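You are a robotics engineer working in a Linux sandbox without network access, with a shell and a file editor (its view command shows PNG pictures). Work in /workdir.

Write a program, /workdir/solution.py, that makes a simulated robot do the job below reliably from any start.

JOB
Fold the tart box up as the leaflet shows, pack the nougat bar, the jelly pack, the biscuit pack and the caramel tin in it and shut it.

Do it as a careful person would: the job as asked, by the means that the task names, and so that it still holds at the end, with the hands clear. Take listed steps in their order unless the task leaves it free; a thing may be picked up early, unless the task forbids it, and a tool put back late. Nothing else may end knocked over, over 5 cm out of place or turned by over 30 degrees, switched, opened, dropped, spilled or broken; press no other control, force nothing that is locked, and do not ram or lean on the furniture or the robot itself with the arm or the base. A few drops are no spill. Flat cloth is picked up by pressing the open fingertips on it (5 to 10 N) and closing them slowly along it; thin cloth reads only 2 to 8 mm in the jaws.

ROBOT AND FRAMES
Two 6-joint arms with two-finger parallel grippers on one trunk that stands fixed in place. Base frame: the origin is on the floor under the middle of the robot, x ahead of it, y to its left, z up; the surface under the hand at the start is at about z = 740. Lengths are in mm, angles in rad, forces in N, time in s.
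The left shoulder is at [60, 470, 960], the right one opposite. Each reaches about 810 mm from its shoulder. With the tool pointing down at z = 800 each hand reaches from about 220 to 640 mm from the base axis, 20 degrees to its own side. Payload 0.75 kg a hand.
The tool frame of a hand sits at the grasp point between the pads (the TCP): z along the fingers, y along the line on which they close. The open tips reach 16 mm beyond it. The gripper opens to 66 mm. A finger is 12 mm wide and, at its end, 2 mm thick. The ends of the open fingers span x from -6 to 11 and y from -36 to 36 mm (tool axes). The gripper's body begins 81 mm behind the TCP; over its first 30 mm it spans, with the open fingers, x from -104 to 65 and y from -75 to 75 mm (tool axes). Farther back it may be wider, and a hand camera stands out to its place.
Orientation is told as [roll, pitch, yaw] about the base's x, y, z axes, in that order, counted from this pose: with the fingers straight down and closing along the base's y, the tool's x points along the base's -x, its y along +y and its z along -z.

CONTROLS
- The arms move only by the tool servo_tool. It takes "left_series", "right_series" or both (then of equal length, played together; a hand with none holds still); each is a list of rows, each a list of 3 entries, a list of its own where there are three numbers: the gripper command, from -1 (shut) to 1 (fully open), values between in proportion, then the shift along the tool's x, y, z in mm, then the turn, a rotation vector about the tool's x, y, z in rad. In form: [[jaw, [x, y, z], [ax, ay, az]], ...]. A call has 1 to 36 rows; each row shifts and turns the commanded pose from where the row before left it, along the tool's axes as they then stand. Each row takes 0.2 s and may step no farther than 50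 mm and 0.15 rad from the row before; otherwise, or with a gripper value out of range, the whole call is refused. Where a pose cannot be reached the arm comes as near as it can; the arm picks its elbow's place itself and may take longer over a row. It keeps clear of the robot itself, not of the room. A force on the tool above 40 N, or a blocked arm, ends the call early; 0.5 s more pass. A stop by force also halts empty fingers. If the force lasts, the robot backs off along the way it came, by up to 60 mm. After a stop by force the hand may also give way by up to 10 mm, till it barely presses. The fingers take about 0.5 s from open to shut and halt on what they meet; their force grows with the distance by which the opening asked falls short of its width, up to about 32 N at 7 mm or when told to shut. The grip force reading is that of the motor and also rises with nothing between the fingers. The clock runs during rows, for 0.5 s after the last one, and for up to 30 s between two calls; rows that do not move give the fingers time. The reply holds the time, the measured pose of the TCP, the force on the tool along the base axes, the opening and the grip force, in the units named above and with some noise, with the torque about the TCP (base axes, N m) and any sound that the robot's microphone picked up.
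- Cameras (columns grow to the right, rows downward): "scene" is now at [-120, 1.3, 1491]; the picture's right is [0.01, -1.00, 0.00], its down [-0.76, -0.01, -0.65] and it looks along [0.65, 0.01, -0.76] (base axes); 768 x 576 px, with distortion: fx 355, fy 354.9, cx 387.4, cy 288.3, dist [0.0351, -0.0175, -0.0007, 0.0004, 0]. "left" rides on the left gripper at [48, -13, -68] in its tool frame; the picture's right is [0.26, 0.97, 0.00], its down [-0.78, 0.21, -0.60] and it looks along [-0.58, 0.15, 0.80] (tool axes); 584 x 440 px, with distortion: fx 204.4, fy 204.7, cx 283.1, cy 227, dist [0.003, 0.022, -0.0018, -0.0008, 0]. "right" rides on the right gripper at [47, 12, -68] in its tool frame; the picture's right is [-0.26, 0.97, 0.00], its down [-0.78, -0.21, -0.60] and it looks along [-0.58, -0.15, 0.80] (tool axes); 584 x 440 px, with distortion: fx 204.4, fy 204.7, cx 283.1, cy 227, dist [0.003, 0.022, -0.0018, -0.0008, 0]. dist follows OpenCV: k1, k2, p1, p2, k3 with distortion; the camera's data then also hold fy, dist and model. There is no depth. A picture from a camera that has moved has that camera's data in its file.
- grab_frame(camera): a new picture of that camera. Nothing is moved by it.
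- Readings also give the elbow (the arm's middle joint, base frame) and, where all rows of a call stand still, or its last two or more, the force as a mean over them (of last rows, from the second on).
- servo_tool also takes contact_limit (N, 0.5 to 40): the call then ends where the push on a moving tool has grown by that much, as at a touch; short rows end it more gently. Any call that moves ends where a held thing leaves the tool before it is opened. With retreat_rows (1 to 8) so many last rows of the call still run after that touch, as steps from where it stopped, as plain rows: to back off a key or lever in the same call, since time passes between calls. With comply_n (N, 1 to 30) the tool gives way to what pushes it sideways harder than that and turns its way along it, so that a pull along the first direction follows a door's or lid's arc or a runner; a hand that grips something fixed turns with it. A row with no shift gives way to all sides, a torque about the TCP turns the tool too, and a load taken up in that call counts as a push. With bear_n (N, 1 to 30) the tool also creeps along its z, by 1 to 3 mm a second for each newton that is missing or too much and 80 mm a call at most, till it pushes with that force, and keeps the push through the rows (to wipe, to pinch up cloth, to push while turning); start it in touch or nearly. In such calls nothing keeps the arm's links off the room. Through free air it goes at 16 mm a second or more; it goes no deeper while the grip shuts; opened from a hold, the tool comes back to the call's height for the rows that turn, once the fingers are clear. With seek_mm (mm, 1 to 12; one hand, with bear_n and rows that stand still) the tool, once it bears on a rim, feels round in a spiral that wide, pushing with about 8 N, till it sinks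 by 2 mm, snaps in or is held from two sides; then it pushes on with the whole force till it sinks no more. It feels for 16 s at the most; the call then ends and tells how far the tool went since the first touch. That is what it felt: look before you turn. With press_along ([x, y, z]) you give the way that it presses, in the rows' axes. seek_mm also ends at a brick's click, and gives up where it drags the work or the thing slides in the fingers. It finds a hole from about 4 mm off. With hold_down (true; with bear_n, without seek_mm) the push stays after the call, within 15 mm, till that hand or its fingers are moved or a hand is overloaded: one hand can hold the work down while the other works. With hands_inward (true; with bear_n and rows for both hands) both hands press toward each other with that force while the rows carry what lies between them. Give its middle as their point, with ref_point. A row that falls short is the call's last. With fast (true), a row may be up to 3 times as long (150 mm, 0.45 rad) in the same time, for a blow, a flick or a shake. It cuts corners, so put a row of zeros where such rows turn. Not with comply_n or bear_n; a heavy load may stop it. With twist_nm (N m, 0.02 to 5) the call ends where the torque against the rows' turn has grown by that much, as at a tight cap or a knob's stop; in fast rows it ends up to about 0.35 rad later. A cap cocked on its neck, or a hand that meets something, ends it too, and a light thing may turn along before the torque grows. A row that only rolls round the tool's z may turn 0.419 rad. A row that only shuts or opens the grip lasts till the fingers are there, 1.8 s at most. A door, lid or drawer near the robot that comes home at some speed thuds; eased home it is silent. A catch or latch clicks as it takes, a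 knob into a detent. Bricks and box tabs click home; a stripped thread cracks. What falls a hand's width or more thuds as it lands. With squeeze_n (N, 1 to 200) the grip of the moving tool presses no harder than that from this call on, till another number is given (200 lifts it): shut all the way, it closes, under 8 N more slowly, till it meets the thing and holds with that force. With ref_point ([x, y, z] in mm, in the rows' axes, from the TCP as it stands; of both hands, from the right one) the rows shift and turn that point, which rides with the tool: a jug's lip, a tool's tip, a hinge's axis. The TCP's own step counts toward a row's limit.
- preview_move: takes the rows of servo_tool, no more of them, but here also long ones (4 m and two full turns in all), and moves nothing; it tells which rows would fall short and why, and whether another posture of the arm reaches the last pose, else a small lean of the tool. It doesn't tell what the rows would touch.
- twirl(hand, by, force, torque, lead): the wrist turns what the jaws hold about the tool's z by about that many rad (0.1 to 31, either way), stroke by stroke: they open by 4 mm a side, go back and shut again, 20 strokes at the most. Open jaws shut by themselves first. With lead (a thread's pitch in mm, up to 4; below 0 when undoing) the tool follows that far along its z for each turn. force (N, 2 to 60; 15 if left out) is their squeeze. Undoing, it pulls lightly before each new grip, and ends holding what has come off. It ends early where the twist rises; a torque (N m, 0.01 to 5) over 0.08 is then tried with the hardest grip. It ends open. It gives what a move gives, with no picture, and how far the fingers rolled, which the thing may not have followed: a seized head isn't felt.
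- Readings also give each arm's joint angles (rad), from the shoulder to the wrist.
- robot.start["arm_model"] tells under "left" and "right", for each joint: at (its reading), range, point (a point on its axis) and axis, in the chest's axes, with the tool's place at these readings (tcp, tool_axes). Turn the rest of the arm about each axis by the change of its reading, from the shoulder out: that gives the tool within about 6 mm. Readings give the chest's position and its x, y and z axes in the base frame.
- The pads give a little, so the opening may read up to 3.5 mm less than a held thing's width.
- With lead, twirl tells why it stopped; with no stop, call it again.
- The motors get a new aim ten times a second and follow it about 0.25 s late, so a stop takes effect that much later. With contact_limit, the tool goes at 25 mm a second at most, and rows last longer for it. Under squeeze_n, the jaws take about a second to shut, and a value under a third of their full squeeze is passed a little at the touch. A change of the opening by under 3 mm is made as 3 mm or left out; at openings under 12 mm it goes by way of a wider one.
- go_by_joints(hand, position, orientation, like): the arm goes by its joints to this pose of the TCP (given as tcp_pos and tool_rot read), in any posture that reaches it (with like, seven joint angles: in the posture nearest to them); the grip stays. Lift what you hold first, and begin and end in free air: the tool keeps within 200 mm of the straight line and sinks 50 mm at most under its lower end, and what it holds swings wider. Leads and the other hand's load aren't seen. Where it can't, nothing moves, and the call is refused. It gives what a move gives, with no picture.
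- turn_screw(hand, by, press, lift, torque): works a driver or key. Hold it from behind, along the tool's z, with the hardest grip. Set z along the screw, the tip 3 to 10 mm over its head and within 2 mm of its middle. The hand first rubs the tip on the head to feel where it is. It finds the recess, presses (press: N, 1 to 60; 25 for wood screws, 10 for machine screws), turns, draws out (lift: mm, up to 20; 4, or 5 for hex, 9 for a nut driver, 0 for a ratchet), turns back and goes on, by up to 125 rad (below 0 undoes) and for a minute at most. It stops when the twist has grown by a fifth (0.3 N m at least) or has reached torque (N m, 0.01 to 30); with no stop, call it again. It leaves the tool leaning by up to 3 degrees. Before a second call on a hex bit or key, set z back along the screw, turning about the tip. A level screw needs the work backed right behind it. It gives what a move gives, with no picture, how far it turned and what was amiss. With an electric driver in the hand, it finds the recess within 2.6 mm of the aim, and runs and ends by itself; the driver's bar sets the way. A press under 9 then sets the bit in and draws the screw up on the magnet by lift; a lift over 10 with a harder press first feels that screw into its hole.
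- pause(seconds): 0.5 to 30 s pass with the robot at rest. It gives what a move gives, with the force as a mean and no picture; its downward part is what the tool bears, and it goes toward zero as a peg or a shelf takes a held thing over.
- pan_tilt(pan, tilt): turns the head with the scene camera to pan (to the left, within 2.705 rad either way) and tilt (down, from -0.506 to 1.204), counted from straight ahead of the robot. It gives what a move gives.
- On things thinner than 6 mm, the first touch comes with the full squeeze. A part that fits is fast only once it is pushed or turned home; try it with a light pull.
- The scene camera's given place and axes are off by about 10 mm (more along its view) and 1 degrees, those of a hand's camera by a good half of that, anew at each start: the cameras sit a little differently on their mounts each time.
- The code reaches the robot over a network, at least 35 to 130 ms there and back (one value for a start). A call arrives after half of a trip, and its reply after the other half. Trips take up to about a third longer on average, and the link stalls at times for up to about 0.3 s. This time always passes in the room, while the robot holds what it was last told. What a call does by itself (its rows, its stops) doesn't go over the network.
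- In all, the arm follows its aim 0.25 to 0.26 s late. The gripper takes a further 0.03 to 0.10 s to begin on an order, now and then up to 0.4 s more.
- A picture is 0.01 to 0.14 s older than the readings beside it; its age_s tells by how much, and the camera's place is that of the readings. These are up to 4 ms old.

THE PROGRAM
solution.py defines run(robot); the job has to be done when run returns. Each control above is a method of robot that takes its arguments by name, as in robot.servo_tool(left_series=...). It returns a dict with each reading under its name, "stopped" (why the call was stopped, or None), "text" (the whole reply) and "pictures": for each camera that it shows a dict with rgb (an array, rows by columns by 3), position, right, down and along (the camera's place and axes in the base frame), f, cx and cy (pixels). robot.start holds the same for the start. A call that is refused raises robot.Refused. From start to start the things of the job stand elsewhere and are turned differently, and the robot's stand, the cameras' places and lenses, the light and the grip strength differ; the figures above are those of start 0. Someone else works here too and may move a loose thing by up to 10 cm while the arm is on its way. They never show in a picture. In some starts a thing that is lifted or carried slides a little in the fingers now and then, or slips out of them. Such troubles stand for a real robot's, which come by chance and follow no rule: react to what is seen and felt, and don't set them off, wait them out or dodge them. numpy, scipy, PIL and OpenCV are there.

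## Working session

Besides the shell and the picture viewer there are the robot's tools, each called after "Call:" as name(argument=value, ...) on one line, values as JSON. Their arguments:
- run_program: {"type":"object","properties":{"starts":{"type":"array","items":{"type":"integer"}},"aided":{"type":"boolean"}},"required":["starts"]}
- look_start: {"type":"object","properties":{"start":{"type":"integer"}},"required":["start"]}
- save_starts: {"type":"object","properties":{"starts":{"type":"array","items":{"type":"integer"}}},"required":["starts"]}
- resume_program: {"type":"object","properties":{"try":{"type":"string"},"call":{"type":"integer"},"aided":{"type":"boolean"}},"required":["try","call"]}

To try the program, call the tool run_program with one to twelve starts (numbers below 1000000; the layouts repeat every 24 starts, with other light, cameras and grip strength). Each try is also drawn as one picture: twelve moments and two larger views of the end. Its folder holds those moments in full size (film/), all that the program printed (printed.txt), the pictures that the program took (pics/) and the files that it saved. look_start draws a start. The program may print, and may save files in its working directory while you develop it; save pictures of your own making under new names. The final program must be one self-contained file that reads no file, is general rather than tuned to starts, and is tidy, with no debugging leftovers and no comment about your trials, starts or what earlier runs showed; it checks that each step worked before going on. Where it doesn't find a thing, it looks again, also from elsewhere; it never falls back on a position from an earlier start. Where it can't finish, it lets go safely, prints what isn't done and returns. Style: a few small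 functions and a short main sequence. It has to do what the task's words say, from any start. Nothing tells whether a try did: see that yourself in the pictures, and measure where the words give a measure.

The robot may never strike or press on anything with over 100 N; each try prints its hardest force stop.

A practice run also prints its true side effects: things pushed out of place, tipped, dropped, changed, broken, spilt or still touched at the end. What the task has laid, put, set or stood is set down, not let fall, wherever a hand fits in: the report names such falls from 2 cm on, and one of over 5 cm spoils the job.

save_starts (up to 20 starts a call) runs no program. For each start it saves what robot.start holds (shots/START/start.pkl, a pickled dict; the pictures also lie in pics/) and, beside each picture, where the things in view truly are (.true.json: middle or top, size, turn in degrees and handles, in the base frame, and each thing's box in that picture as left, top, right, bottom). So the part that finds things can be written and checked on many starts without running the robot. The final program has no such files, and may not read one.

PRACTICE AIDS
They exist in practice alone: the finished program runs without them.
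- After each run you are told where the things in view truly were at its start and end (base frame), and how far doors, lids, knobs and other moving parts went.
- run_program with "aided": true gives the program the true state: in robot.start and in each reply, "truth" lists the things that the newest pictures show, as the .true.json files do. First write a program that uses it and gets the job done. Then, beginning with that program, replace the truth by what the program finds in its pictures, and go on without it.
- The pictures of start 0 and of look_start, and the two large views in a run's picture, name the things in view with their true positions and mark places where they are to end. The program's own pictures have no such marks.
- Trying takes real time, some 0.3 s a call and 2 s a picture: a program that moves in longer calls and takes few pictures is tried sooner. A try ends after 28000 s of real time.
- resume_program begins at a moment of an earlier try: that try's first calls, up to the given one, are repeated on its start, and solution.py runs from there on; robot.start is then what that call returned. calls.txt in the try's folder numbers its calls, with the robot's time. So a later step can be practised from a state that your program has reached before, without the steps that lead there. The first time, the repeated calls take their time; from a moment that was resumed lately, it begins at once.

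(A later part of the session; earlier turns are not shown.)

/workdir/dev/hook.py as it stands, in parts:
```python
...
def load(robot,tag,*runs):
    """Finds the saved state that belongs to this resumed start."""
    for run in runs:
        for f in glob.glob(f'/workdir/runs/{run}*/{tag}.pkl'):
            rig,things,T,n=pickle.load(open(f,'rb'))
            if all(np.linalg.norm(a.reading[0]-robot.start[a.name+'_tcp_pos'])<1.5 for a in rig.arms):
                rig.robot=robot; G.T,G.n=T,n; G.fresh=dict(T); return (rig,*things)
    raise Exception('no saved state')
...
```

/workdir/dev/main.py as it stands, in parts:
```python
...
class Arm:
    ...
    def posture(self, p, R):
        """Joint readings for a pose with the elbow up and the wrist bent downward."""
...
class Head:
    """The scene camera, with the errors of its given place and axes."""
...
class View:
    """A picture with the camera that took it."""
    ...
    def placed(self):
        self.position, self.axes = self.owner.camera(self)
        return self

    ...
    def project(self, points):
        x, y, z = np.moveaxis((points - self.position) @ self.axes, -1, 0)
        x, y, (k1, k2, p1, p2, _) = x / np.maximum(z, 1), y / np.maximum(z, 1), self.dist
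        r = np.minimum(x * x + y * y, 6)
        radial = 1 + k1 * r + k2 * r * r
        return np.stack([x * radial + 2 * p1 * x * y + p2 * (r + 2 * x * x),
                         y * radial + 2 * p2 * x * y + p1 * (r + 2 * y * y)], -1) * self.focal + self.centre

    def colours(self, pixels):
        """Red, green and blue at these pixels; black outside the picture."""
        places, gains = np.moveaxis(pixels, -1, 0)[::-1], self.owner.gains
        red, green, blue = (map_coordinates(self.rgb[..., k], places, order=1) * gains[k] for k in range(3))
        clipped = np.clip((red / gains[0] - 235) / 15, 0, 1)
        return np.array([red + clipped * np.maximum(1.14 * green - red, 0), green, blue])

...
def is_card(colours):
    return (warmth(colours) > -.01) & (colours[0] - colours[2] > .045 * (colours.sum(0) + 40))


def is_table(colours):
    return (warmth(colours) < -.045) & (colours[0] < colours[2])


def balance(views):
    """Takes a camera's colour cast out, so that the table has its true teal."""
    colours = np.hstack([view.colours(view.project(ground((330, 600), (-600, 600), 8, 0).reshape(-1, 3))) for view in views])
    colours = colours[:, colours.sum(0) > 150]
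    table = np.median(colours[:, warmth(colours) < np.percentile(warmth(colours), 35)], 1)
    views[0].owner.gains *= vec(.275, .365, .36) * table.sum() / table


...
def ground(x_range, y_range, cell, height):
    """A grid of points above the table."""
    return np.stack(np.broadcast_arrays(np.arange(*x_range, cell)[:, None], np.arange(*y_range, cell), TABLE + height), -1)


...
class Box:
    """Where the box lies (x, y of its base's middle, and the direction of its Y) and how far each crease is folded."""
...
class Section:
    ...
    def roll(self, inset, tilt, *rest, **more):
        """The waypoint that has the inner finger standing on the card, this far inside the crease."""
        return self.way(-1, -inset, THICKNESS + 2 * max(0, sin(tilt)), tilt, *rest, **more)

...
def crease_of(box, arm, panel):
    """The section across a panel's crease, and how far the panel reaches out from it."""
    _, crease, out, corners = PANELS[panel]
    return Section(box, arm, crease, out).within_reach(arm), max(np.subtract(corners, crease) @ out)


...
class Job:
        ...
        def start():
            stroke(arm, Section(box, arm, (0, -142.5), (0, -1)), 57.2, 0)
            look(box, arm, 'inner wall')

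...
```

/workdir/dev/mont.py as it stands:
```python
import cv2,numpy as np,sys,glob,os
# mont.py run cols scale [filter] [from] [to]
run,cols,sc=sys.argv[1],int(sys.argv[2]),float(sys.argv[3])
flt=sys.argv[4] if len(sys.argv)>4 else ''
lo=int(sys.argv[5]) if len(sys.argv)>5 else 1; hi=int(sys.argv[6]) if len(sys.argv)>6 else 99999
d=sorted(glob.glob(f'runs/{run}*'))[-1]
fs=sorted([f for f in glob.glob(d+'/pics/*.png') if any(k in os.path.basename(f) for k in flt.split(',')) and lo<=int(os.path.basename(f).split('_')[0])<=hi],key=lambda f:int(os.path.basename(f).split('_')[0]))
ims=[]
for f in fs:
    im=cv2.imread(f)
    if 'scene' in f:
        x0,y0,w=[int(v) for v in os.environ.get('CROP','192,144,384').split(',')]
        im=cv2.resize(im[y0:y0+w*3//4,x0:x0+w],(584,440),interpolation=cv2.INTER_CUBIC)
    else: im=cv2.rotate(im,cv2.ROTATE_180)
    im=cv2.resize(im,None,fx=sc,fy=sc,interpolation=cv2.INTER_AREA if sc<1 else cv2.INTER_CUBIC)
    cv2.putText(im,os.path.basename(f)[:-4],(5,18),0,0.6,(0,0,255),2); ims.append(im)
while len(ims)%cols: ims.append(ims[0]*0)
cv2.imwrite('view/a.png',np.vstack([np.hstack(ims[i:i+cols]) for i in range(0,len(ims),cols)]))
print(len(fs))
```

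Call:
run_program(starts=[0,5], aided=true)

```text
start 0: the program ran to its end; ended at 452 s after 271 calls; force stops 3, the hardest at 45 N; side effects: none; picture: runs/083_start0/film.png
truly, at the start (base frame, mm): tart box middle [458.0, 90.0, 741.0], turned 4.0 degrees; nougat bar middle [407.0, 524.0, 749.0], turned -177.0 degrees; tart box inside top [458.0, 92.0, 743.0], turned 4.0 degrees; jelly pack middle [594.0, 523.0, 749.0], turned -63.0 degrees; biscuit pack middle [632.0, -351.0, 749.0], turned 68.0 degrees; caramel tin middle [473.0, -312.0, 749.0], turned 2.0 degrees; tart box left back ear middle [339.0, 199.0, 741.0], turned to 0.0 degrees (shut 90.0, open 0.0); tart box left lid wing middle [341.0, 315.0, 741.0], turned to 0.0 degrees (shut 90.0, open 0.0); tart box back wall middle [450.0, 207.0, 741.0], turned to -0.0 degrees (shut 90.0, open 0.0); tart box lid middle [443.0, 319.0, 741.0], turned to 0.0 degrees (shut 90.0, open 0.0); tart box left front ear middle [354.0, -35.0, 741.0], turned to -0.0 degrees (shut 90.0, open 0.0); tart box inner wall middle [470.0, -84.0, 741.0], turned to 0.0 degrees (shut 90.0, open 0.0); tart box wall top middle [468.0, -56.0, 741.0], turned to -0.0 degrees (shut 90.0, open 0.0); tart box front wall middle [466.0, -27.0, 741.0], turned to -0.0 degrees (shut 90.0, open 0.0); tart box left side middle [346.0, 82.0, 741.0], turned to 0.0 degrees (shut 90.0, open 0.0); tart box lid flap middle [435.0, 426.0, 741.0], turned to 0.0 degrees (shut 90.0, open 0.0)
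truly, at the end (base frame, mm): tart box middle [349.0, 148.0, 742.0], turned -30.0 degrees; nougat bar middle [407.0, 524.0, 749.0], turned -177.0 degrees; tart box inside top [350.0, 150.0, 743.0], turned -30.0 degrees; jelly pack middle [493.0, 533.0, 749.0], turned -58.0 degrees; biscuit pack middle [492.0, -449.0, 749.0], turned 59.0 degrees; caramel tin middle [404.0, -376.0, 749.0], turned -4.0 degrees; tart box right side middle [427.0, 103.0, 767.0], turned to 82.8 degrees (shut 90.0, open 0.0); tart box right front ear middle [360.0, 8.0, 768.0], turned to 19.7 degrees (shut 90.0, open 0.0); tart box right back ear middle [492.0, 199.0, 766.0], turned to -17.6 degrees (shut 90.0, open 0.0); tart box back wall middle [408.0, 250.0, 742.0], turned to 0.0 degrees (shut 90.0, open 0.0); tart box wall top middle [276.0, 22.0, 742.0], turned to 0.0 degrees (shut 90.0, open 0.0); tart box front wall middle [290.0, 47.0, 742.0], turned to -0.0 degrees (shut 90.0, open 0.0); tart box inner wall middle [261.0, -3.0, 741.0], turned to 0.0 degrees (shut 90.0, open 0.0); tart box left side middle [260.0, 200.0, 762.0], turned to 51.5 degrees (shut 90.0, open 0.0); tart box left back ear middle [319.0, 301.0, 761.0], turned to 0.0 degrees (shut 90.0, open 0.0); tart box lid middle [464.0, 347.0, 741.0], turned to 0.0 degrees (shut 90.0, open 0.0)
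truly, parts that move: tart box left back ear turns from 90 (shut) to 0 (open) degrees: 0 at the start, 0 to 0.1 on the way, 0 at the end; tart box left lid wing turns from 90 (shut) to 0 (open) degrees: 0 at the start, 0 to 0.1 on the way, 0.1 at the end; tart box back wall turns from 90 (shut) to 0 (open) degrees: -0 at the start, -2 to -0 on the way, 0 at the end; tart box lid turns from 90 (shut) to 0 (open) degrees: 0 at the start, 0 to 1.4 on the way, 0 at the end; tart box left front ear turns from 90 (shut) to 0 (open) degrees: -0 at the start, -0 to 19.1 on the way, 9.2 at the end; tart box inner wall turns from 90 (shut) to 0 (open) degrees: 0 at the start, 0 to 0 on the way, 0 at the end; tart box wall top turns from 90 (shut) to 0 (open) degrees: -0 at the start, -0 to 0.2 on the way, 0 at the end; tart box front wall turns from 90 (shut) to 0 (open) degrees: -0 at the start, -0.3 to 0.5 on the way, -0 at the end
FAILED 3 Failed('could not fold the far front ear in')

start 5: the program ran to its end; ended at 326 s after 177 calls; force stops 0; side effects: tart box lid is still touched; picture: runs/083_start5/film.png
truly, at the start (base frame, mm): tart box middle [444.0, 1.0, 741.0], turned -166.0 degrees; nougat bar middle [320.0, 274.0, 749.0], turned -121.0 degrees; tart box inside top [444.0, 0.0, 743.0], turned -166.0 degrees; jelly pack middle [499.0, 262.0, 749.0], turned 6.0 degrees; biscuit pack middle [505.0, -462.0, 749.0], turned -2.0 degrees; caramel tin middle [343.0, -436.0, 749.0], turned 125.0 degrees; tart box right front ear middle [306.0, 88.0, 741.0], turned to -0.0 degrees (shut 90.0, open 0.0); tart box front wall middle [415.0, 115.0, 741.0], turned to -0.0 degrees (shut 90.0, open 0.0); tart box wall top middle [408.0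, 143.0, 741.0], turned to -0.0 degrees (shut 90.0, open 0.0); tart box right side middle [335.0, -26.0, 741.0], turned to 0.0 degrees (shut 90.0, open 0.0); tart box inner wall middle [401.0, 171.0, 741.0], turned to 0.0 degrees (shut 90.0, open 0.0); tart box left front ear middle [524.0, 142.0, 741.0], turned to -0.0 degrees (shut 90.0, open 0.0); tart box right lid wing middle [401.0, -249.0, 741.0], turned to 0.0 degrees (shut 90.0, open 0.0); tart box right back ear middle [363.0, -139.0, 741.0], turned to 0.0 degrees (shut 90.0, open 0.0); tart box left side middle [552.0, 28.0, 741.0], turned to 0.0 degrees (shut 90.0, open 0.0); tart box back wall middle [472.0, -113.0, 741.0], turned to -0.0 degrees (shut 90.0, open 0.0)
truly, at the end (base frame, mm): tart box middle [559.0, -8.0, 742.0], turned 152.0 degrees; nougat bar middle [368.0, 382.0, 749.0], turned -101.0 degrees; tart box inside top [558.0, -10.0, 743.0], turned 152.0 degrees; jelly pack middle [485.0, 383.0, 749.0], turned 20.0 degrees; biscuit pack middle [505.0, -462.0, 749.0], turned -2.0 degrees; caramel tin middle [343.0, -436.0, 749.0], turned 125.0 degrees; tart box right back ear middle [419.0, -65.0, 765.0], turned to 0.0 degrees (shut 90.0, open 0.0); tart box back wall middle [503.0, -112.0, 741.0], turned to -0.0 degrees (shut 90.0, open 0.0); tart box right lid wing middle [359.0, -165.0, 742.0], turned to 0.1 degrees (shut 90.0, open 0.0); tart box lid middle [450.0, -210.0, 741.0], turned to 0.0 degrees (shut 90.0, open 0.0); tart box right side middle [474.0, 37.0, 765.0], turned to 67.1 degrees (shut 90.0, open 0.0); tart box right front ear middle [531.0, 140.0, 765.0], turned to 1.4 degrees (shut 90.0, open 0.0); tart box left lid wing middle [538.0, -262.0, 742.0], turned to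 0.1 degrees (shut 90.0, open 0.0); tart box left back ear middle [602.0, -164.0, 742.0], turned to 0.3 degrees (shut 90.0, open 0.0); tart box lid flap middle [399.0, -305.0, 742.0], turned to 0.0 degrees (shut 90.0, open 0.0); tart box front wall middle [615.0, 95.0, 742.0], turned to -0.0 degrees (shut 90.0, open 0.0)
truly, parts that move: tart box right front ear turns from 90 (shut) to 0 (open) degrees: -0 at the start, -0 to 2.4 on the way, 1.4 at the end; tart box front wall turns from 90 (shut) to 0 (open) degrees: -0 at the start, -0 to -0 on the way, -0 at the end; tart box wall top turns from 90 (shut) to 0 (open) degrees: -0 at the start, -0 to 0.1 on the way, 0 at the end; tart box right side turns from 90 (shut) to 0 (open) degrees: 0 at the start, 0 to 127.3 on the way, 67.1 at the end; tart box inner wall turns from 90 (shut) to 0 (open) degrees: 0 at the start, 0 to 0 on the way, -0 at the end; tart box left front ear turns from 90 (shut) to 0 (open) degrees: -0 at the start, -0 to -0 on the way, 0 at the end; tart box right lid wing turns from 90 (shut) to 0 (open) degrees: 0 at the start, 0 to 0.1 on the way, 0.1 at the end; tart box right back ear turns from 90 (shut) to 0 (open) degrees: 0 at the start, 0 to 0 on the way, 0 at the end
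FAILED 2 Failed('could not crease the near side')
```

```bash
cd /workdir; cat runs/083_start0/log.txt | cut -c1-230; echo; cat runs/083_start5/log.txt | cut -c1-230
```

```text
[0 0s] == find_the_blank
[29 52s] fit 1678 0.23 [5, 6] off [-1.3 -0.6 -0. ] [-1.7 -0.1  0.2  4.3  0.2 -0.2  4.7  3.9 -5.4] [ 0.4  0.   0.1 -1.2  0.  -2.9 -3.8  1.9  0.3]
[29 52s] SAVED after0
[29 52s] == lay_out_the_work
[34 52s] slide jelly pack [593.5 521.5 120. ] [490. 520.]
[44 66s] slide biscuit pack [ 631. -352.   68.] [ 490. -450.]
[54 79s] slide caramel tin [ 471. -313.    0.] [ 400. -380.]
[71 113s] blank [435.9 -21.1  90.6]
[79 134s] blank [426.9 -40.8  90.3]
[120 211s] fit 1955 0.25 [8, 10] off [0.7 0.  0.2] [-1.8 -0.1  0.3  4.2 -0.  -0.   4.6  4.  -5.5] [ 0.4  0.3 -0.3 -1.3 -0.  -3.  -4.1  2.   0.8]
[120 211s] SAVED after1
[120 211s] == fold_the_sides_up
[125 220s] box 428,-40,742 0 t0 
[133 237s] stroke 0 p0 w59/g8 w59/g14 w58/g12 w55/g8
[136 237s] box 429,-40,742 1 t0 ns=18
[142 251s] stroke 18 p0 w52/g8 w46/g7
[145 251s] box 429,-39,742 1 t0 ns=27
[150 260s] stroke 27 p0 w47/g7
[153 260s] box 430,-39,741 1 t0 ns=100
[153 260s] PRINT Trying again to raise the near side: the right hand cannot reach [348. -96. 750.]
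[154 261s]   !! ['stopped in row 1 (right hand): the held thing left the tool; the commanded pose is now the measured one']
[159 269s]   !! ['stopped in row 2 (right hand): the force on the tool passed its limit at 40 N (the readings are from after the stop); the commanded pose is now the measured one']
[159 269s] stroke 0 p16 
[162 269s] box 436,-38,742 2 t0 ns~52 ffe=1
[162 269s] PRINT Trying again to raise the far side: stopped in row 2 (right hand): the force on the tool passed its limit at 40 N (the readings are from after the stop); the commanded pose is now the measured one
[169 278s]   !! ['stopped in row 5 (right hand): the force on the tool passed its limit at 45 N (the readings are from after the stop); the commanded pose is now the measured one']
[169 278s] stroke -0 p21 
[172 278s] box 439,-37,742 3 t0 ns~52 ffe=1
[172 278s] PRINT Trying again to raise the far side: stopped in row 5 (right hand): the force on the tool passed its limit at 45 N (the readings are from after the stop); the commanded pose is now the measured one
[182 296s] stroke 0 p24 w60/g10 w59/g15 w48/g0
[185 296s] box 435,-38,742 2 t0 ns~52 fs=8 ffe=1
[189 302s]   !! ['stopped in row 2 (right hand): the force on the tool passed its limit at 41 N (the readings are from after the stop); the commanded pose is now the measured one']
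[189 302s] stroke 8 p20 
[192 302s] box 434,-38,742 2 t0 ns~52 fs=9 ffe=1
[192 302s] PRINT Trying again to raise the far side: stopped in row 2 (right hand): the force on the tool passed its limit at 41 N (the readings are from after the stop); the commanded pose is now the measured one
[201 319s] stroke 9 p20 w51/g7 w46/g6
[204 319s] box 428,-37,742 1 t0 ns~52 fs=22 ffe=1
[210 332s] stroke 22 p16 w44/g6 w43/g5
[213 332s] box 427,-35,742 1 t0 ns~52 fs=30 ffe=1
[219 346s]   !! ['stopped in row 13 (right hand): the held thing left the tool; the commanded pose is now the measured one']
[221 351s] stroke 30 p15 w42/g6 w39/g8 w2/g32
[224 351s] box 421,-31,742 1 t0 ns~52 fs=69
[235 373s] box 343,-3,742 -15 t0 ns=51 fs=68
[244 394s] box 315,18,742 -16 t0 ns~51 fs=69 ffe=1
[253 413s] box 314,22,742 -15 t0 ns~51 nfe~19 fs=89 ffe=-17 fbe=-13
[253 413s] SAVED after2
[253 413s] == fold_the_ears_in
[261 431s] box 328,85,742 -24 t0 ns~51 nfe~9 fs=84 ffe=20 fbe=-18
[269 448s] box 349,148,742 -30 t0 ns=52 nfe=9 fs=83 ffe=20 fbe=-18
[271 452s] PRINT Trying again to fold the far front ear in: the right hand cannot reach [338.   9. 753.]
[271 452s] FAILED Failed('could not fold the far front ear in') ['fold_the_ears_in:1146', 'fold:1144', 'persist:676']

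[0 0s] == find_the_blank
[33 65s] fit 2010 0.25 [7, 6] off [ 1.1 -5.8 -0.7] [-0.1 -0.2  0.1  2.4 -1.7  0.9  3.5 -1.2 -1.8] [-0.4  0.3 -0.2 -1.1  1.6 -0.2 -0.1  1.5  6.1]
[33 65s] SAVED after0
[33 65s] == lay_out_the_work
[38 65s] slide jelly pack [501.5 256.    0. ] [490. 380.]
[48 80s] slide nougat bar [321.5 269.5  56. ] [370. 380.]
[65 114s] blank [426.7  39.3 274.9]
[73 136s] blank [422.2  46.1 272.4]
[112 207s] fit 2562 0.29 [10, 7] off [ 2.2 -6.8 -0.9] [-0.  -0.  -0.1  2.4 -1.7  0.9  3.5 -1.  -1.9] [-0.6  0.2  0.1 -0.9  1.4 -0.4 -0.2  1.8  6. ]
[112 207s] SAVED after1
[112 207s] == fold_the_sides_up
[117 216s] box 421,52,742 -177 t0 
[125 234s] stroke 0 p0 w60/g9 w60/g15 w59/g12 w56/g7
[128 234s] box 421,52,742 -177 t0 ns=18
[134 246s] stroke 18 p0 w52/g7 w47/g4
[137 246s] box 421,52,742 -177 t0 ns=27
[143 256s]   !! ['stopped in row 2 (left hand): the held thing left the tool; the commanded pose is now the measured one']
[145 264s] stroke 27 p0 w49/g8 w42/g5 w3/g8
[148 264s] box 426,52,742 -178 t0 ns=67
[159 286s] box 489,37,742 169 t0 ns=67
[168 306s] box 530,15,742 160 t0 ns=67
[177 326s] box 559,-8,742 152 t0 ns=67 nfe=1
[177 326s] FAILED Failed('could not crease the near side') ['fold_the_sides_up:1132', 'persist:676']
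```

```bash
cd /workdir; cat dev/job.py | cut -c1-220 | head -150
```

```text
from dbg import *
PICS=0
def pointer(arm,p,lean=0,away=None):
    """Attitude for poking at p: leaning towards the arm's shoulder (or 'away'), at least as far as reach asks."""
    home=(arm.shoulder-p)*vec(1,1,0); away=unit(home) if away is None else away
    for _ in range(90):
        if np.linalg.norm(home-away*215*sin(lean))<555: break
        if lean<47: lean+=1
        else: away=unit(away+unit(home)*.04)
    return attitude(-away*sin(lean)-UP*cos(lean),np.cross(UP,away),UP-away)
def rise(arm,height=90):
    p=arm.goal[0]
    if p[2]<TABLE+height-5: arm.go((None,None,None,UP*0),(vec(p[0],p[1],TABLE+height),))
def travel(arm,p,R,opening,height=90):
    rise(arm,height); arm.fly(vec(p[0],p[1],max(p[2],TABLE+height)),R,opening)
def hold(arm,at,away,lean,force=20):
    R=pointer(arm,at,lean,away); p=at+UP*2
    travel(arm,p,R,4); arm.go((p+UP*9,),(p+UP*3,),(p,),(None,None,None,-UP*force),step=22)
def park(arm):
    p=vec(330,np.sign(arm.shoulder[1])*400,950); travel(arm,p,pointer(arm,p),66)
class Section:
    """An upright plane across a crease: u counts outward from the crease, z up from the table."""
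    def __init__(s,origin,out,housing,pitch=0): s.origin,s.out,s.housing,s.pitch,s.bias=origin,out,housing,pitch,np.zeros(3)
    def fit(s,arm,u,tilt):
        """Leans the tool along the crease till the wrist is within reach."""
        way=-np.sign((arm.shoulder-s.origin)@s.housing)
        while abs(s.pitch)<25:
            p,R,_,_=s.way(0,u,30,tilt,0)
            if np.linalg.norm(p-R[:,2]*215-arm.shoulder)<588: break
            s.pitch+=way
        return s
    def way(s,finger,u,z,tilt,width,press=0,push=0,short=0):
        across=s.out*cos(tilt)+UP*sin(tilt); half=across*width/2*finger; force=-UP*press-s.out*push+s.bias
        along=(s.out*sin(tilt)-UP*cos(tilt))*cos(s.pitch)+s.housing*sin(s.pitch)
        return s.origin+s.out*u+UP*(z+5*abs(sin(s.pitch)))-half,attitude(along,across,s.housing),max(0,width-short),np.r_[force,np.cross(half,force)]
    def roll(s,inset,tilt,*rest,**more): return s.way(-1,-inset,3+2*max(0,sin(tilt)),tilt,*rest,**more)
    def inset(s,arm):
        p,R=arm.pose; return (s.origin-p)@s.out+abs(R[:,1]@s.out)*arm.width/2
def rim(length,angle): return vec(length*cos(angle)+1.5*sin(angle),length*sin(angle)-1.5*cos(angle)-1.5)
def span(length,inset,tilt,bite):
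    V=rim(length,np.arange(0,170,.2)).T+vec(inset,0); over=V@vec(-sin(tilt),cos(tilt))>=bite
    return V[over.argmax()]@vec(cos(tilt),sin(tilt)) if over.any() else 20
FIRST=((1,10,5,22),(9,15,10,22),(20,14,10,22),(36,9,6,15))
FAR=((1,10,4,24),(9,17,6,26),(20,17,6,26),(36,12,4,18))
LATER=((20,9,4,14),(45,6,4,12))
def stroke(g,arm,S,length,angle,steps,names,shut=False,dwell=0,verbose=0):
    r=unit((S.origin-arm.shoulder)*vec(1,1,0)); bias=(r*15-UP*10)*np.clip(3*r@S.out,0,1)*(1 if angle<8 else .7)
    ang=lambda:'+'.join(f'{g.angle(k):.0f}' for k in names)
    b0=g.box().centre; d=min(62-rim(length,angle)[0],22); t=-3; press=steps[0][3]; p,R,_,_=S.roll(d,t,66)
    if np.linalg.norm(arm.goal[0]-p)>40: travel(arm,p,R,66)
    arm.go((p+UP*9,R,66),(p+UP*3,),S.roll(d,t,66),S.roll(d,t,66,press-4),step=22)
    v=rim(length,angle)+vec(d,0); bite=v@vec(-sin(t),cos(t)); w=v@vec(cos(t),sin(t))
    arm.go(S.roll(d,t,w-1,press,short=8),(None,),squeeze_n=8); log=[f'w{arm.width:.0f} g{arm.grip:.0f} d{S.inset(arm):.0f}']
    for tilt,squeeze,push,press in steps:
        S.bias=bias
        slack=arm.width-span(length,d,t,bite); inset=S.inset(arm)
        arm.go(*[S.roll(inset,u,span(length,d,u,bite)+slack,press,push,9) for u in np.linspace(t,tilt,4)[1:]],angle=3,step=5,squeeze_n=squeeze); t=tilt
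        log.append(f'{t}:{ang()} w{arm.width:.0f} g{arm.grip:.0f} d{S.inset(arm):.0f} b{(g.box().centre-b0)@S.out:.0f}'+verbose*f' e{(arm.pose[0]-arm.goal[0])@np.c_[S.out,S.housing,UP]} F{np.round(arm.force@np.c_[S.out,S
        if arm.grip<1 and angle<8: break
    S.bias=bias*0
    if shut:
        inset=S.inset(arm); n=int(arm.width/4)+1
        arm.go(*[S.roll(min(inset,max(3,(u-2)/cos(t))),t,u,8,short=4) for u in np.linspace(arm.width,2,n+1)[1:]],(None,),squeeze_n=25)
        log.append(f'shut:{ang()} w{arm.width:.0f} g{arm.grip:.0f} d{S.inset(arm):.0f}')
    if dwell and arm.width<8: g.take(g.robot.pause(seconds=dwell))
    inset=S.inset(arm); w=arm.width; n=int(max((66-w)/4.5,t/5))+1
    arm.go(S.roll(inset,t,w,5),*[S.roll(inset+3*k,t*(1-k),w+(66-w)*k,5) for k in np.linspace(0,1,n+1)[1:]],(S.roll(inset+3,0,66)[0]+UP*10,None,None,UP*0),squeeze_n=200)
    print(f'[{g.n}] p{S.pitch}',f'{angle:.0f}',(' | ','\n   ')[verbose].join(log),'->',ang())
def side(g,arm,s,first=FIRST):
    name=('left','right')[s>0]+' side'
    for k in range(6):
        B=g.box(); a=g.angle(name)
        if a>66 or k>1 and a<2: break
        stroke(g,arm,Section(B.at(86.5*s,-55,0),B.way(s,0,0),B.way(0,1,0)).fit(arm,22,-3),51.5,a,first if a<8 else LATER,[name],a>27,20)
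    print(g.state())
def ear(g,arm,s,e,top=140,dwell=0):
    B=g.box(); lr=('left','right')[s>0]; name=lr+(' front',' back')[e>0]+' ear'
    def spot(b): return B.at(s*(88-47*sin(b)+4*cos(b)),e*(88.2+47*cos(b)+4*sin(b)),13)
    R=pointer(arm,spot(-60),40,B.way(0,e,0)); travel(arm,spot(-70),R,0); arm.go((spot(-70),),(spot(-50),),(spot(-30),))
    log=[]
    for bs in ((-10,0,15,30),(45,60,75,90),np.linspace(90,top,5)[1:]):
        arm.go(*[(spot(b),) for b in bs],step=12); g.picture('scene'); log.append(f'{bs[-1]}:{g.angle(name):.0f}/{g.angle(lr+" side"):.0f}')
    if dwell: g.take(g.robot.pause(seconds=dwell))
    arm.go(*[(spot(b),) for b in (120,100,80,60)],(spot(50)+UP*70,)); print(f'[{g.n}]',name,log,g.state())
NAMES=['front wall','wall top','inner wall','left side','right side','left front ear','right front ear']
def say(g,arm,tag,names=NAMES):
    B=Frame(g.T['tart box']['centre'],g.T['tart box']['yaw'])
    print(f'[{g.n}]',tag,' '.join(f'{g.angle(k):.0f}'+'~'*('tart box '+k not in g.fresh) for k in names),'e',np.round(B.local(arm.pose[0])-B.local(arm.goal[0]))[1:],'w',arm.width,'F',np.round(arm.force@B.R)[1:],'box',g.T
def on(along,off,a): return along*cos(a)+off*sin(a),3+along*sin(a)-off*cos(a)
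def frontsec(g,near): B=g.box(); return Section(B.at(0,-91.6,0),B.way(0,-1,0),B.way(-near,0,0))
def sweep(g,arm,near):
    S=frontsec(g,near)
    p,R,_,_=S.way(1,120,2,-42,40); travel(arm,p,R,40); arm.go((p+UP*10,),(p,),S.way(1,102,2,-42,40),step=15); say(g,arm,'under')
    arm.go(*[S.way(1,*on(100,3,a),-42+a*.2,40) for a in range(5,96,9)],step=10); say(g,arm,'up'); g.take(g.robot.pause(seconds=4))
    arm.go(*[S.way(1,*on(100,3,a),-42+a*.2,66) for a in range(86,49,-9)],S.way(1,*on(135,3,50),-32,66)); say(g,arm,'off')
def crease(g,arm,near,low=0):
    S=frontsec(g,near); f=g.angle('front wall')
    travel(arm,*S.way(-1,*on(130,-17,f),f-86,40)[:2],40); arm.go(S.way(-1,*on(130,-17,f),f-86,40),S.way(-1,*on(44,-14,f),f-88,36),S.way(-1,*on(44,-3,f),f-88,12),step=12); say(g,arm,'astride')
    for part in np.linspace(0,1,13)[1:].reshape(3,4):
        arm.go(*[S.way(-1,*on(44,-1.5,f+(low-f)*k),f-88+(136-f)*k,12-3*k,12*k) for k in part],step=6,angle=4); say(g,arm,f'roll {part[-1]:.1f}')
    g.take(g.robot.pause(seconds=8))
    arm.go(*[S.way(-1,*on(44-10*k,-1.5-8*k,low+(30-low)*k),48-38*k,12+50*k) for k in np.linspace(0,1,7)[1:]]); say(g,arm,'open')
    rise(arm,110); say(g,arm,'off')
def tuck(g,arm,near):
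    S=frontsec(g,near); f=g.angle('front wall'); a0=max(f-8,4)
    p,R,_,_=S.way(1,on(70,3,a0)[0]+8,max(3,on(46,3,a0)[1]),-45,66); travel(arm,p,R,66,110); arm.go((p+UP*10,),(p,),step=15)
    for part in np.linspace(a0,84,9).reshape(3,3):
        arm.go(*[S.way(1,*on(45,3,a),-45,66) for a in part],step=8); say(g,arm,f'up {part[-1]:.0f}')
    for u,z,t,back in ((-28,72,-37,8),(-31,62,-24,7),(-33,56,-17,6),(-33,51,-12,5),(-31,42,-5,4),(-26,34,0,4),(-19,28,0,4),(-10,24,0,3)):
        arm.go(S.way(-1,u,z,t,(back-u)/cos(t),3),step=4,angle=4); say(g,arm,f'down {u,z}')
    arm.go(S.way(-1,-10,24,0,13,short=13),(None,),(None,)); say(g,arm,'pinch')
    g.save('pinched'); arm.go(S.way(-1,-25,24,0,45),(None,),(None,)); rise(arm); say(g,arm,'off')
def nudge(g,arm,s,Y=-50,e=-1):
    B=g.box(); p=B.at(s*112,Y,38); R=pointer(arm,p,25,B.way(0,e,0)); travel(arm,p,R,0); arm.go((p,),(B.at(s*91,Y,38),),(None,),(p,),step=10); rise(arm)
def lift(g,arm,near,top=32):
    S=frontsec(g,near); a,b=g.angle('wall top'),g.angle('inner wall')
    def grip(f,t,w,**k):
        u,z=on(58,0,f); return S.way(0,u+20*cos(90+t)+1.5,z+20*sin(90+t),t,w,**k)
    p,R,_,_=grip(0,a+b-90,40); travel(arm,p,R,40); arm.go((p,),grip(0,a+b-90,0),(None,),(None,),squeeze_n=20); say(g,arm,'grip')
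    arm.go(*[grip(f,a+b-90+f*.7,0) for f in np.linspace(0,top,6)[1:]],step=6); say(g,arm,'lifted'); g.take(g.robot.pause(seconds=4))
    arm.go(grip(top*.6,a+b-90+top*.45,0),(None,None,40),squeeze_n=200); rise(arm,110); say(g,arm,'off')
def press_side(g,arm,s,force,dwell,Y=-50):
    B=g.box(); name=('left','right')[s>0]+' side'
    def spot(a): return B.at(s*(86.5+42*cos(a)+5*sin(a)),Y,3+42*sin(a)-5*cos(a))
    R=pointer(arm,spot(55),25,B.way(0,-1,0)); travel(arm,spot(55),R,0); arm.go((spot(55),))
    arm.go(*[(spot(a),) for a in np.linspace(55,135,8)],step=10); log=[]
    for a,f in zip((140,144,148,152),force):
        arm.go((spot(a),None,None,B.way(-s*sin(a),0,cos(a))*f),(None,),(None,),(None,)); g.picture('scene'); log.append(f'{f}N:{g.angle(name):.1f} e{(arm.pose[0]-arm.goal[0])@B.R} F{np.round(arm.force@B.R)}')
    g.take(g.robot.pause(seconds=dwell)); print(name,*log,g.angle(name))
    arm.go((None,None,None,UP*0),*[(spot(a),) for a in np.linspace(140,60,6)],step=15); rise(arm)
def front(g,arm,near):
    S=frontsec(g,near)
    p,R,_,_=S.way(1,120,2,-36,0); travel(arm,p,R,0); arm.go((p+UP*10,),(p,),S.way(1,102,2,-36,0),step=15); say(g,arm,'under')
    arm.go(*[S.way(-1,98*cos(a)+2,3+98*sin(a),-36+a*.08,0) for a in range(8,73,8)],step=10); say(g,arm,'up')
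    arm.go(*[S.way(-1,30,94,-30,w) for w in np.linspace(0,46,5)[1:]]); say(g,arm,'open')
    for u,z,t,w in ((10,97,-30,46),(-8,93,-30,46),(-20,85,-30,46),(-27,75,-30,46),(-31,65,-28,44),(-33,56,-22,42),(-33,48,-12,39),(-31,41,-5,36),(-26,33,0,31),(-19,27,0,23),(-12,24,0,15)):
        arm.go(S.way(-1,u,z,t,w,4),step=5,angle=4); say(g,arm,f'over {u,z}')
    arm.go(S.way(-1,-10,24,0,13,short=13),(None,),(None,)); say(g,arm,'pinch')
    g.save('pinched'); arm.go(S.way(-1,-25,24,0,45),(None,),(None,)); rise(arm); say(g,arm,'off')
def front(g,arm,near):
    S=frontsec(g,near)
    p,R,_,_=S.way(1,120,2,-36,0); travel(arm,p,R,0); arm.go((p+UP*10,),(p,),S.way(1,102,2,-36,0),step=15); say(g,arm,'under')
    arm.go(*[S.way(-1,98*cos(a)+2,3+98*sin(a),-36+a*.08,0) for a in range(8,73,8)],step=10); say(g,arm,'up')
    arm.go(*[S.way(-1,30,95,-30,w) for w in np.linspace(0,56,6)[1:]]); say(g,arm,'open')
    for u,z,t,w in ((10,101,-30,56),(-8,100,-30,56),(-22,93,-30,56),(-34,82,-30,56),(-42,68,-28,58),(-45,56,-22,58),(-43,45,-12,53),(-37,35,-5,45),(-28,27,0,35),(-19,23,0,25),(-12,22,0,17)):
        arm.go(S.way(-1,u,z,t,w,2),step=5,angle=4); say(g,arm,f'over {u,z}')
    arm.go(S.way(-1,-10,22,0,13,short=13),(None,),(None,)); say(g,arm,'pinch'); g.picture('left'); g.picture('right')
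    arm.go(S.way(-1,-10,18,0,13,8,short=13),(None,),(None,)); say(g,arm,'down')
    g.save('pinched'); arm.go(S.way(-1,-25,24,0,45),(None,),(None,)); rise(arm); say(g,arm,'off')
def front(g,arm,near):
```

```bash
cd /workdir; rm -f view/a.png; CROP=250,150,280 python3 dev/mont.py 083_start5 3 0.75 scene,left,right 146 159; ls runs/083_start5/pics | tail -20; sed -n 148,160p runs/083_start5/calls.txt | cut -c1-200
```

```text
3
175_right.json
175_right.png
185_scene.json
185_scene.png
186_left.json
186_left.png
187_right.json
187_right.png
195_scene.json
195_scene.png
196_left.json
196_left.png
197_right.json
197_right.png
205_scene.json
205_scene.png
206_left.json
206_left.png
207_right.json
207_right.png
148 263.7 s grab_frame
149 264.8 s servo_tool
150 265.5 s go_by_joints
151 267.1 s servo_tool
152 268.1 s servo_tool
153 271.2 s servo_tool
154 281.8 s pause
155 284.4 s servo_tool
156 285.5 s servo_tool
157 285.6 s grab_frame
158 285.6 s grab_frame
159 285.7 s grab_frame
160 287.1 s servo_tool
```

```bash
cd /workdir; ls runs/083_start5/pics | grep png | tr '\n' ' '; rm -f view/a.png; CROP=250,150,280 python3 dev/mont.py 083_start5 3 0.75 scene,left,right 170 190
```

```text
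000_left.png 000_right.png 000_scene.png 005_scene.png 007_left.png 010_left.png 012_left.png 015_left.png 017_left.png 020_left.png 022_left.png 026_right.png 029_right.png 031_right.png 034_right.png 037_right.png 039_right.png 042_scene.png 043_scene.png 044_scene.png 045_scene.png 046_scene.png 047_scene.png 055_scene.png 056_scene.png 057_scene.png 058_scene.png 059_scene.png 066_scene.png 067_scene.png 068_scene.png 069_scene.png 080_scene.png 090_scene.png 092_left.png 095_left.png 097_left.png 099_left.png 102_left.png 104_left.png 107_left.png 109_left.png 111_left.png 114_left.png 118_right.png 121_right.png 123_right.png 125_right.png 128_right.png 130_right.png 132_right.png 136_scene.png 139_scene.png 140_left.png 141_right.png 151_scene.png 152_left.png 153_right.png 161_scene.png 162_left.png 163_right.png 173_scene.png 174_left.png 175_right.png 185_scene.png 186_left.png 187_right.png 195_scene.png 196_left.png 197_right.png 205_scene.png 206_left.png 207_right.png 6
```

View /workdir/view/a.png

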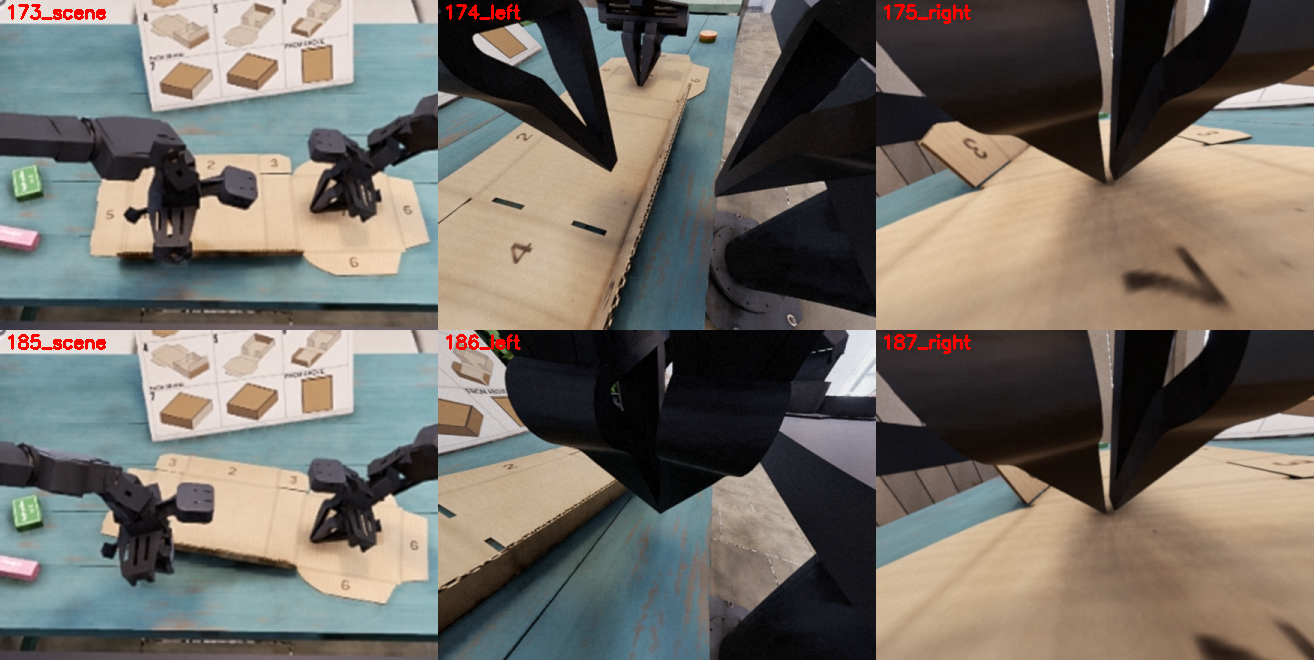

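```bash
cd /workdir/dev; cat > t5.py <<'E'
from hook import *
rig,(job,),T,n=pickle.load(open(glob.glob('/workdir/runs/083_start0/after1.pkl')[0],'rb'))
a=job.front; print(a.limits, a.shoulder)
for pose in ((430,-39,91),(420,-50,90),(415,-80,90),(400,-80,90),(385,-80,90),(420,-100,90)):
    box=Box(pose); out=[]
    for arm,name in ((job.front,'near side'),(job.front,'far side'),(job.back,'near wing'),(job.back,'far wing')):
        S,L=crease_of(box,arm,name)
        for args in ((22,-3,66),(22,45,40),(3,45,2)):
            p,R,_,_=S.roll(*args)
            try: q=arm.posture(p,R); out.append(f'{q[4]:.2f}/{q[3]:.1f}/{np.linalg.norm(p-R[:,2]*215-arm.shoulder):.0f}')
            except Failed: out.append('X%.0f'%np.linalg.norm(p-R[:,2]*215-arm.shoulder))
        out.append(f'p{S.pitch} |')
    print(pose,*out)
E
python3 t5.py; python3 - <<'E'
import sys; sys.path.insert(0,'/workdir/dev')
from hook import *
# near table edge in each layout
class H: 
    name='scene'; joints=None; gains=np.ones(3)
out=[]
for s in range(24):
    st=pickle.load(open(f'/workdir/shots/{s}/start.pkl','rb')); h=Head(); v=View(st['pictures']['scene'],h).placed(); balance([v])
    g=ground((150,450),(-300,300),4,0); c=v.colours(v.project(g)); t=(is_table(c)&(c.sum(0)>170)|is_card(c)&(c.sum(0)>400)).mean(1)
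    out.append(int(150+4*np.argmax(t>.3)))
print(out)
E
```

```text
[[-3.  -1.8  0.1 -3.  -1.8 -3. ]
 [ 3.   1.2  3.1  3.   2.2  3. ]] [  60.1 -470.   960. ]
(430, -39, 91) 0.82/-0.0/457 X585 X582 p0 | 1.17/0.3/578 0.32/-1.8/444 0.32/-1.8/449 p15 | 0.61/-0.1/373 1.63/0.3/518 1.59/0.3/515 p0 | 1.13/-0.0/538 0.52/-1.7/395 0.51/-1.8/400 p0 |
(420, -50, 90) 0.78/-0.0/443 1.77/0.5/569 1.73/0.5/566 p0 | 1.24/0.2/578 0.48/-1.4/447 0.47/-1.5/453 p7 | 0.62/-0.1/376 1.63/0.3/519 1.60/0.3/516 p0 | 1.14/-0.0/539 0.52/-1.7/397 0.52/-1.7/403 p0 |
(415, -80, 90) 0.72/-0.0/416 1.69/0.5/546 1.65/0.5/543 p0 | 1.28/0.1/572 0.59/-1.3/440 0.58/-1.4/446 p0 | 0.66/-0.1/395 1.66/0.4/532 1.62/0.4/529 p0 | 1.18/-0.0/551 0.56/-1.6/415 0.55/-1.6/421 p0 |
(400, -80, 90) 0.70/-0.0/407 1.64/0.5/534 1.61/0.5/531 p0 | 1.22/0.1/560 0.60/-1.4/431 0.59/-1.4/436 p0 | 0.65/-0.1/385 1.61/0.4/520 1.58/0.4/517 p0 | 1.14/-0.0/539 0.57/-1.6/405 0.56/-1.6/411 p0 |
(385, -80, 90) 0.68/-0.0/399 1.60/0.5/523 1.56/0.5/520 p0 | 1.17/0.1/548 0.61/-1.4/422 0.61/-1.4/427 p0 | 0.63/-0.1/376 1.57/0.4/508 1.53/0.4/505 p0 | 1.09/-0.0/526 0.59/-1.6/396 0.58/-1.6/401 p0 |
(420, -100, 90) 0.68/-0.0/403 1.67/0.5/538 1.64/0.5/535 p0 | 1.24/0.1/565 0.56/-1.4/429 0.55/-1.5/434 p0 | 0.71/-0.1/414 1.70/0.4/547 1.67/0.4/544 p0 | 1.25/-0.0/567 0.58/-1.5/433 0.57/-1.5/438 p0 |
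[290, 210, 270, 266, 262, 246, 258, 306, 262, 262, 278, 238, 298, 234, 234, 314, 246, 226, 234, 322, 214, 262, 270, 302]
```

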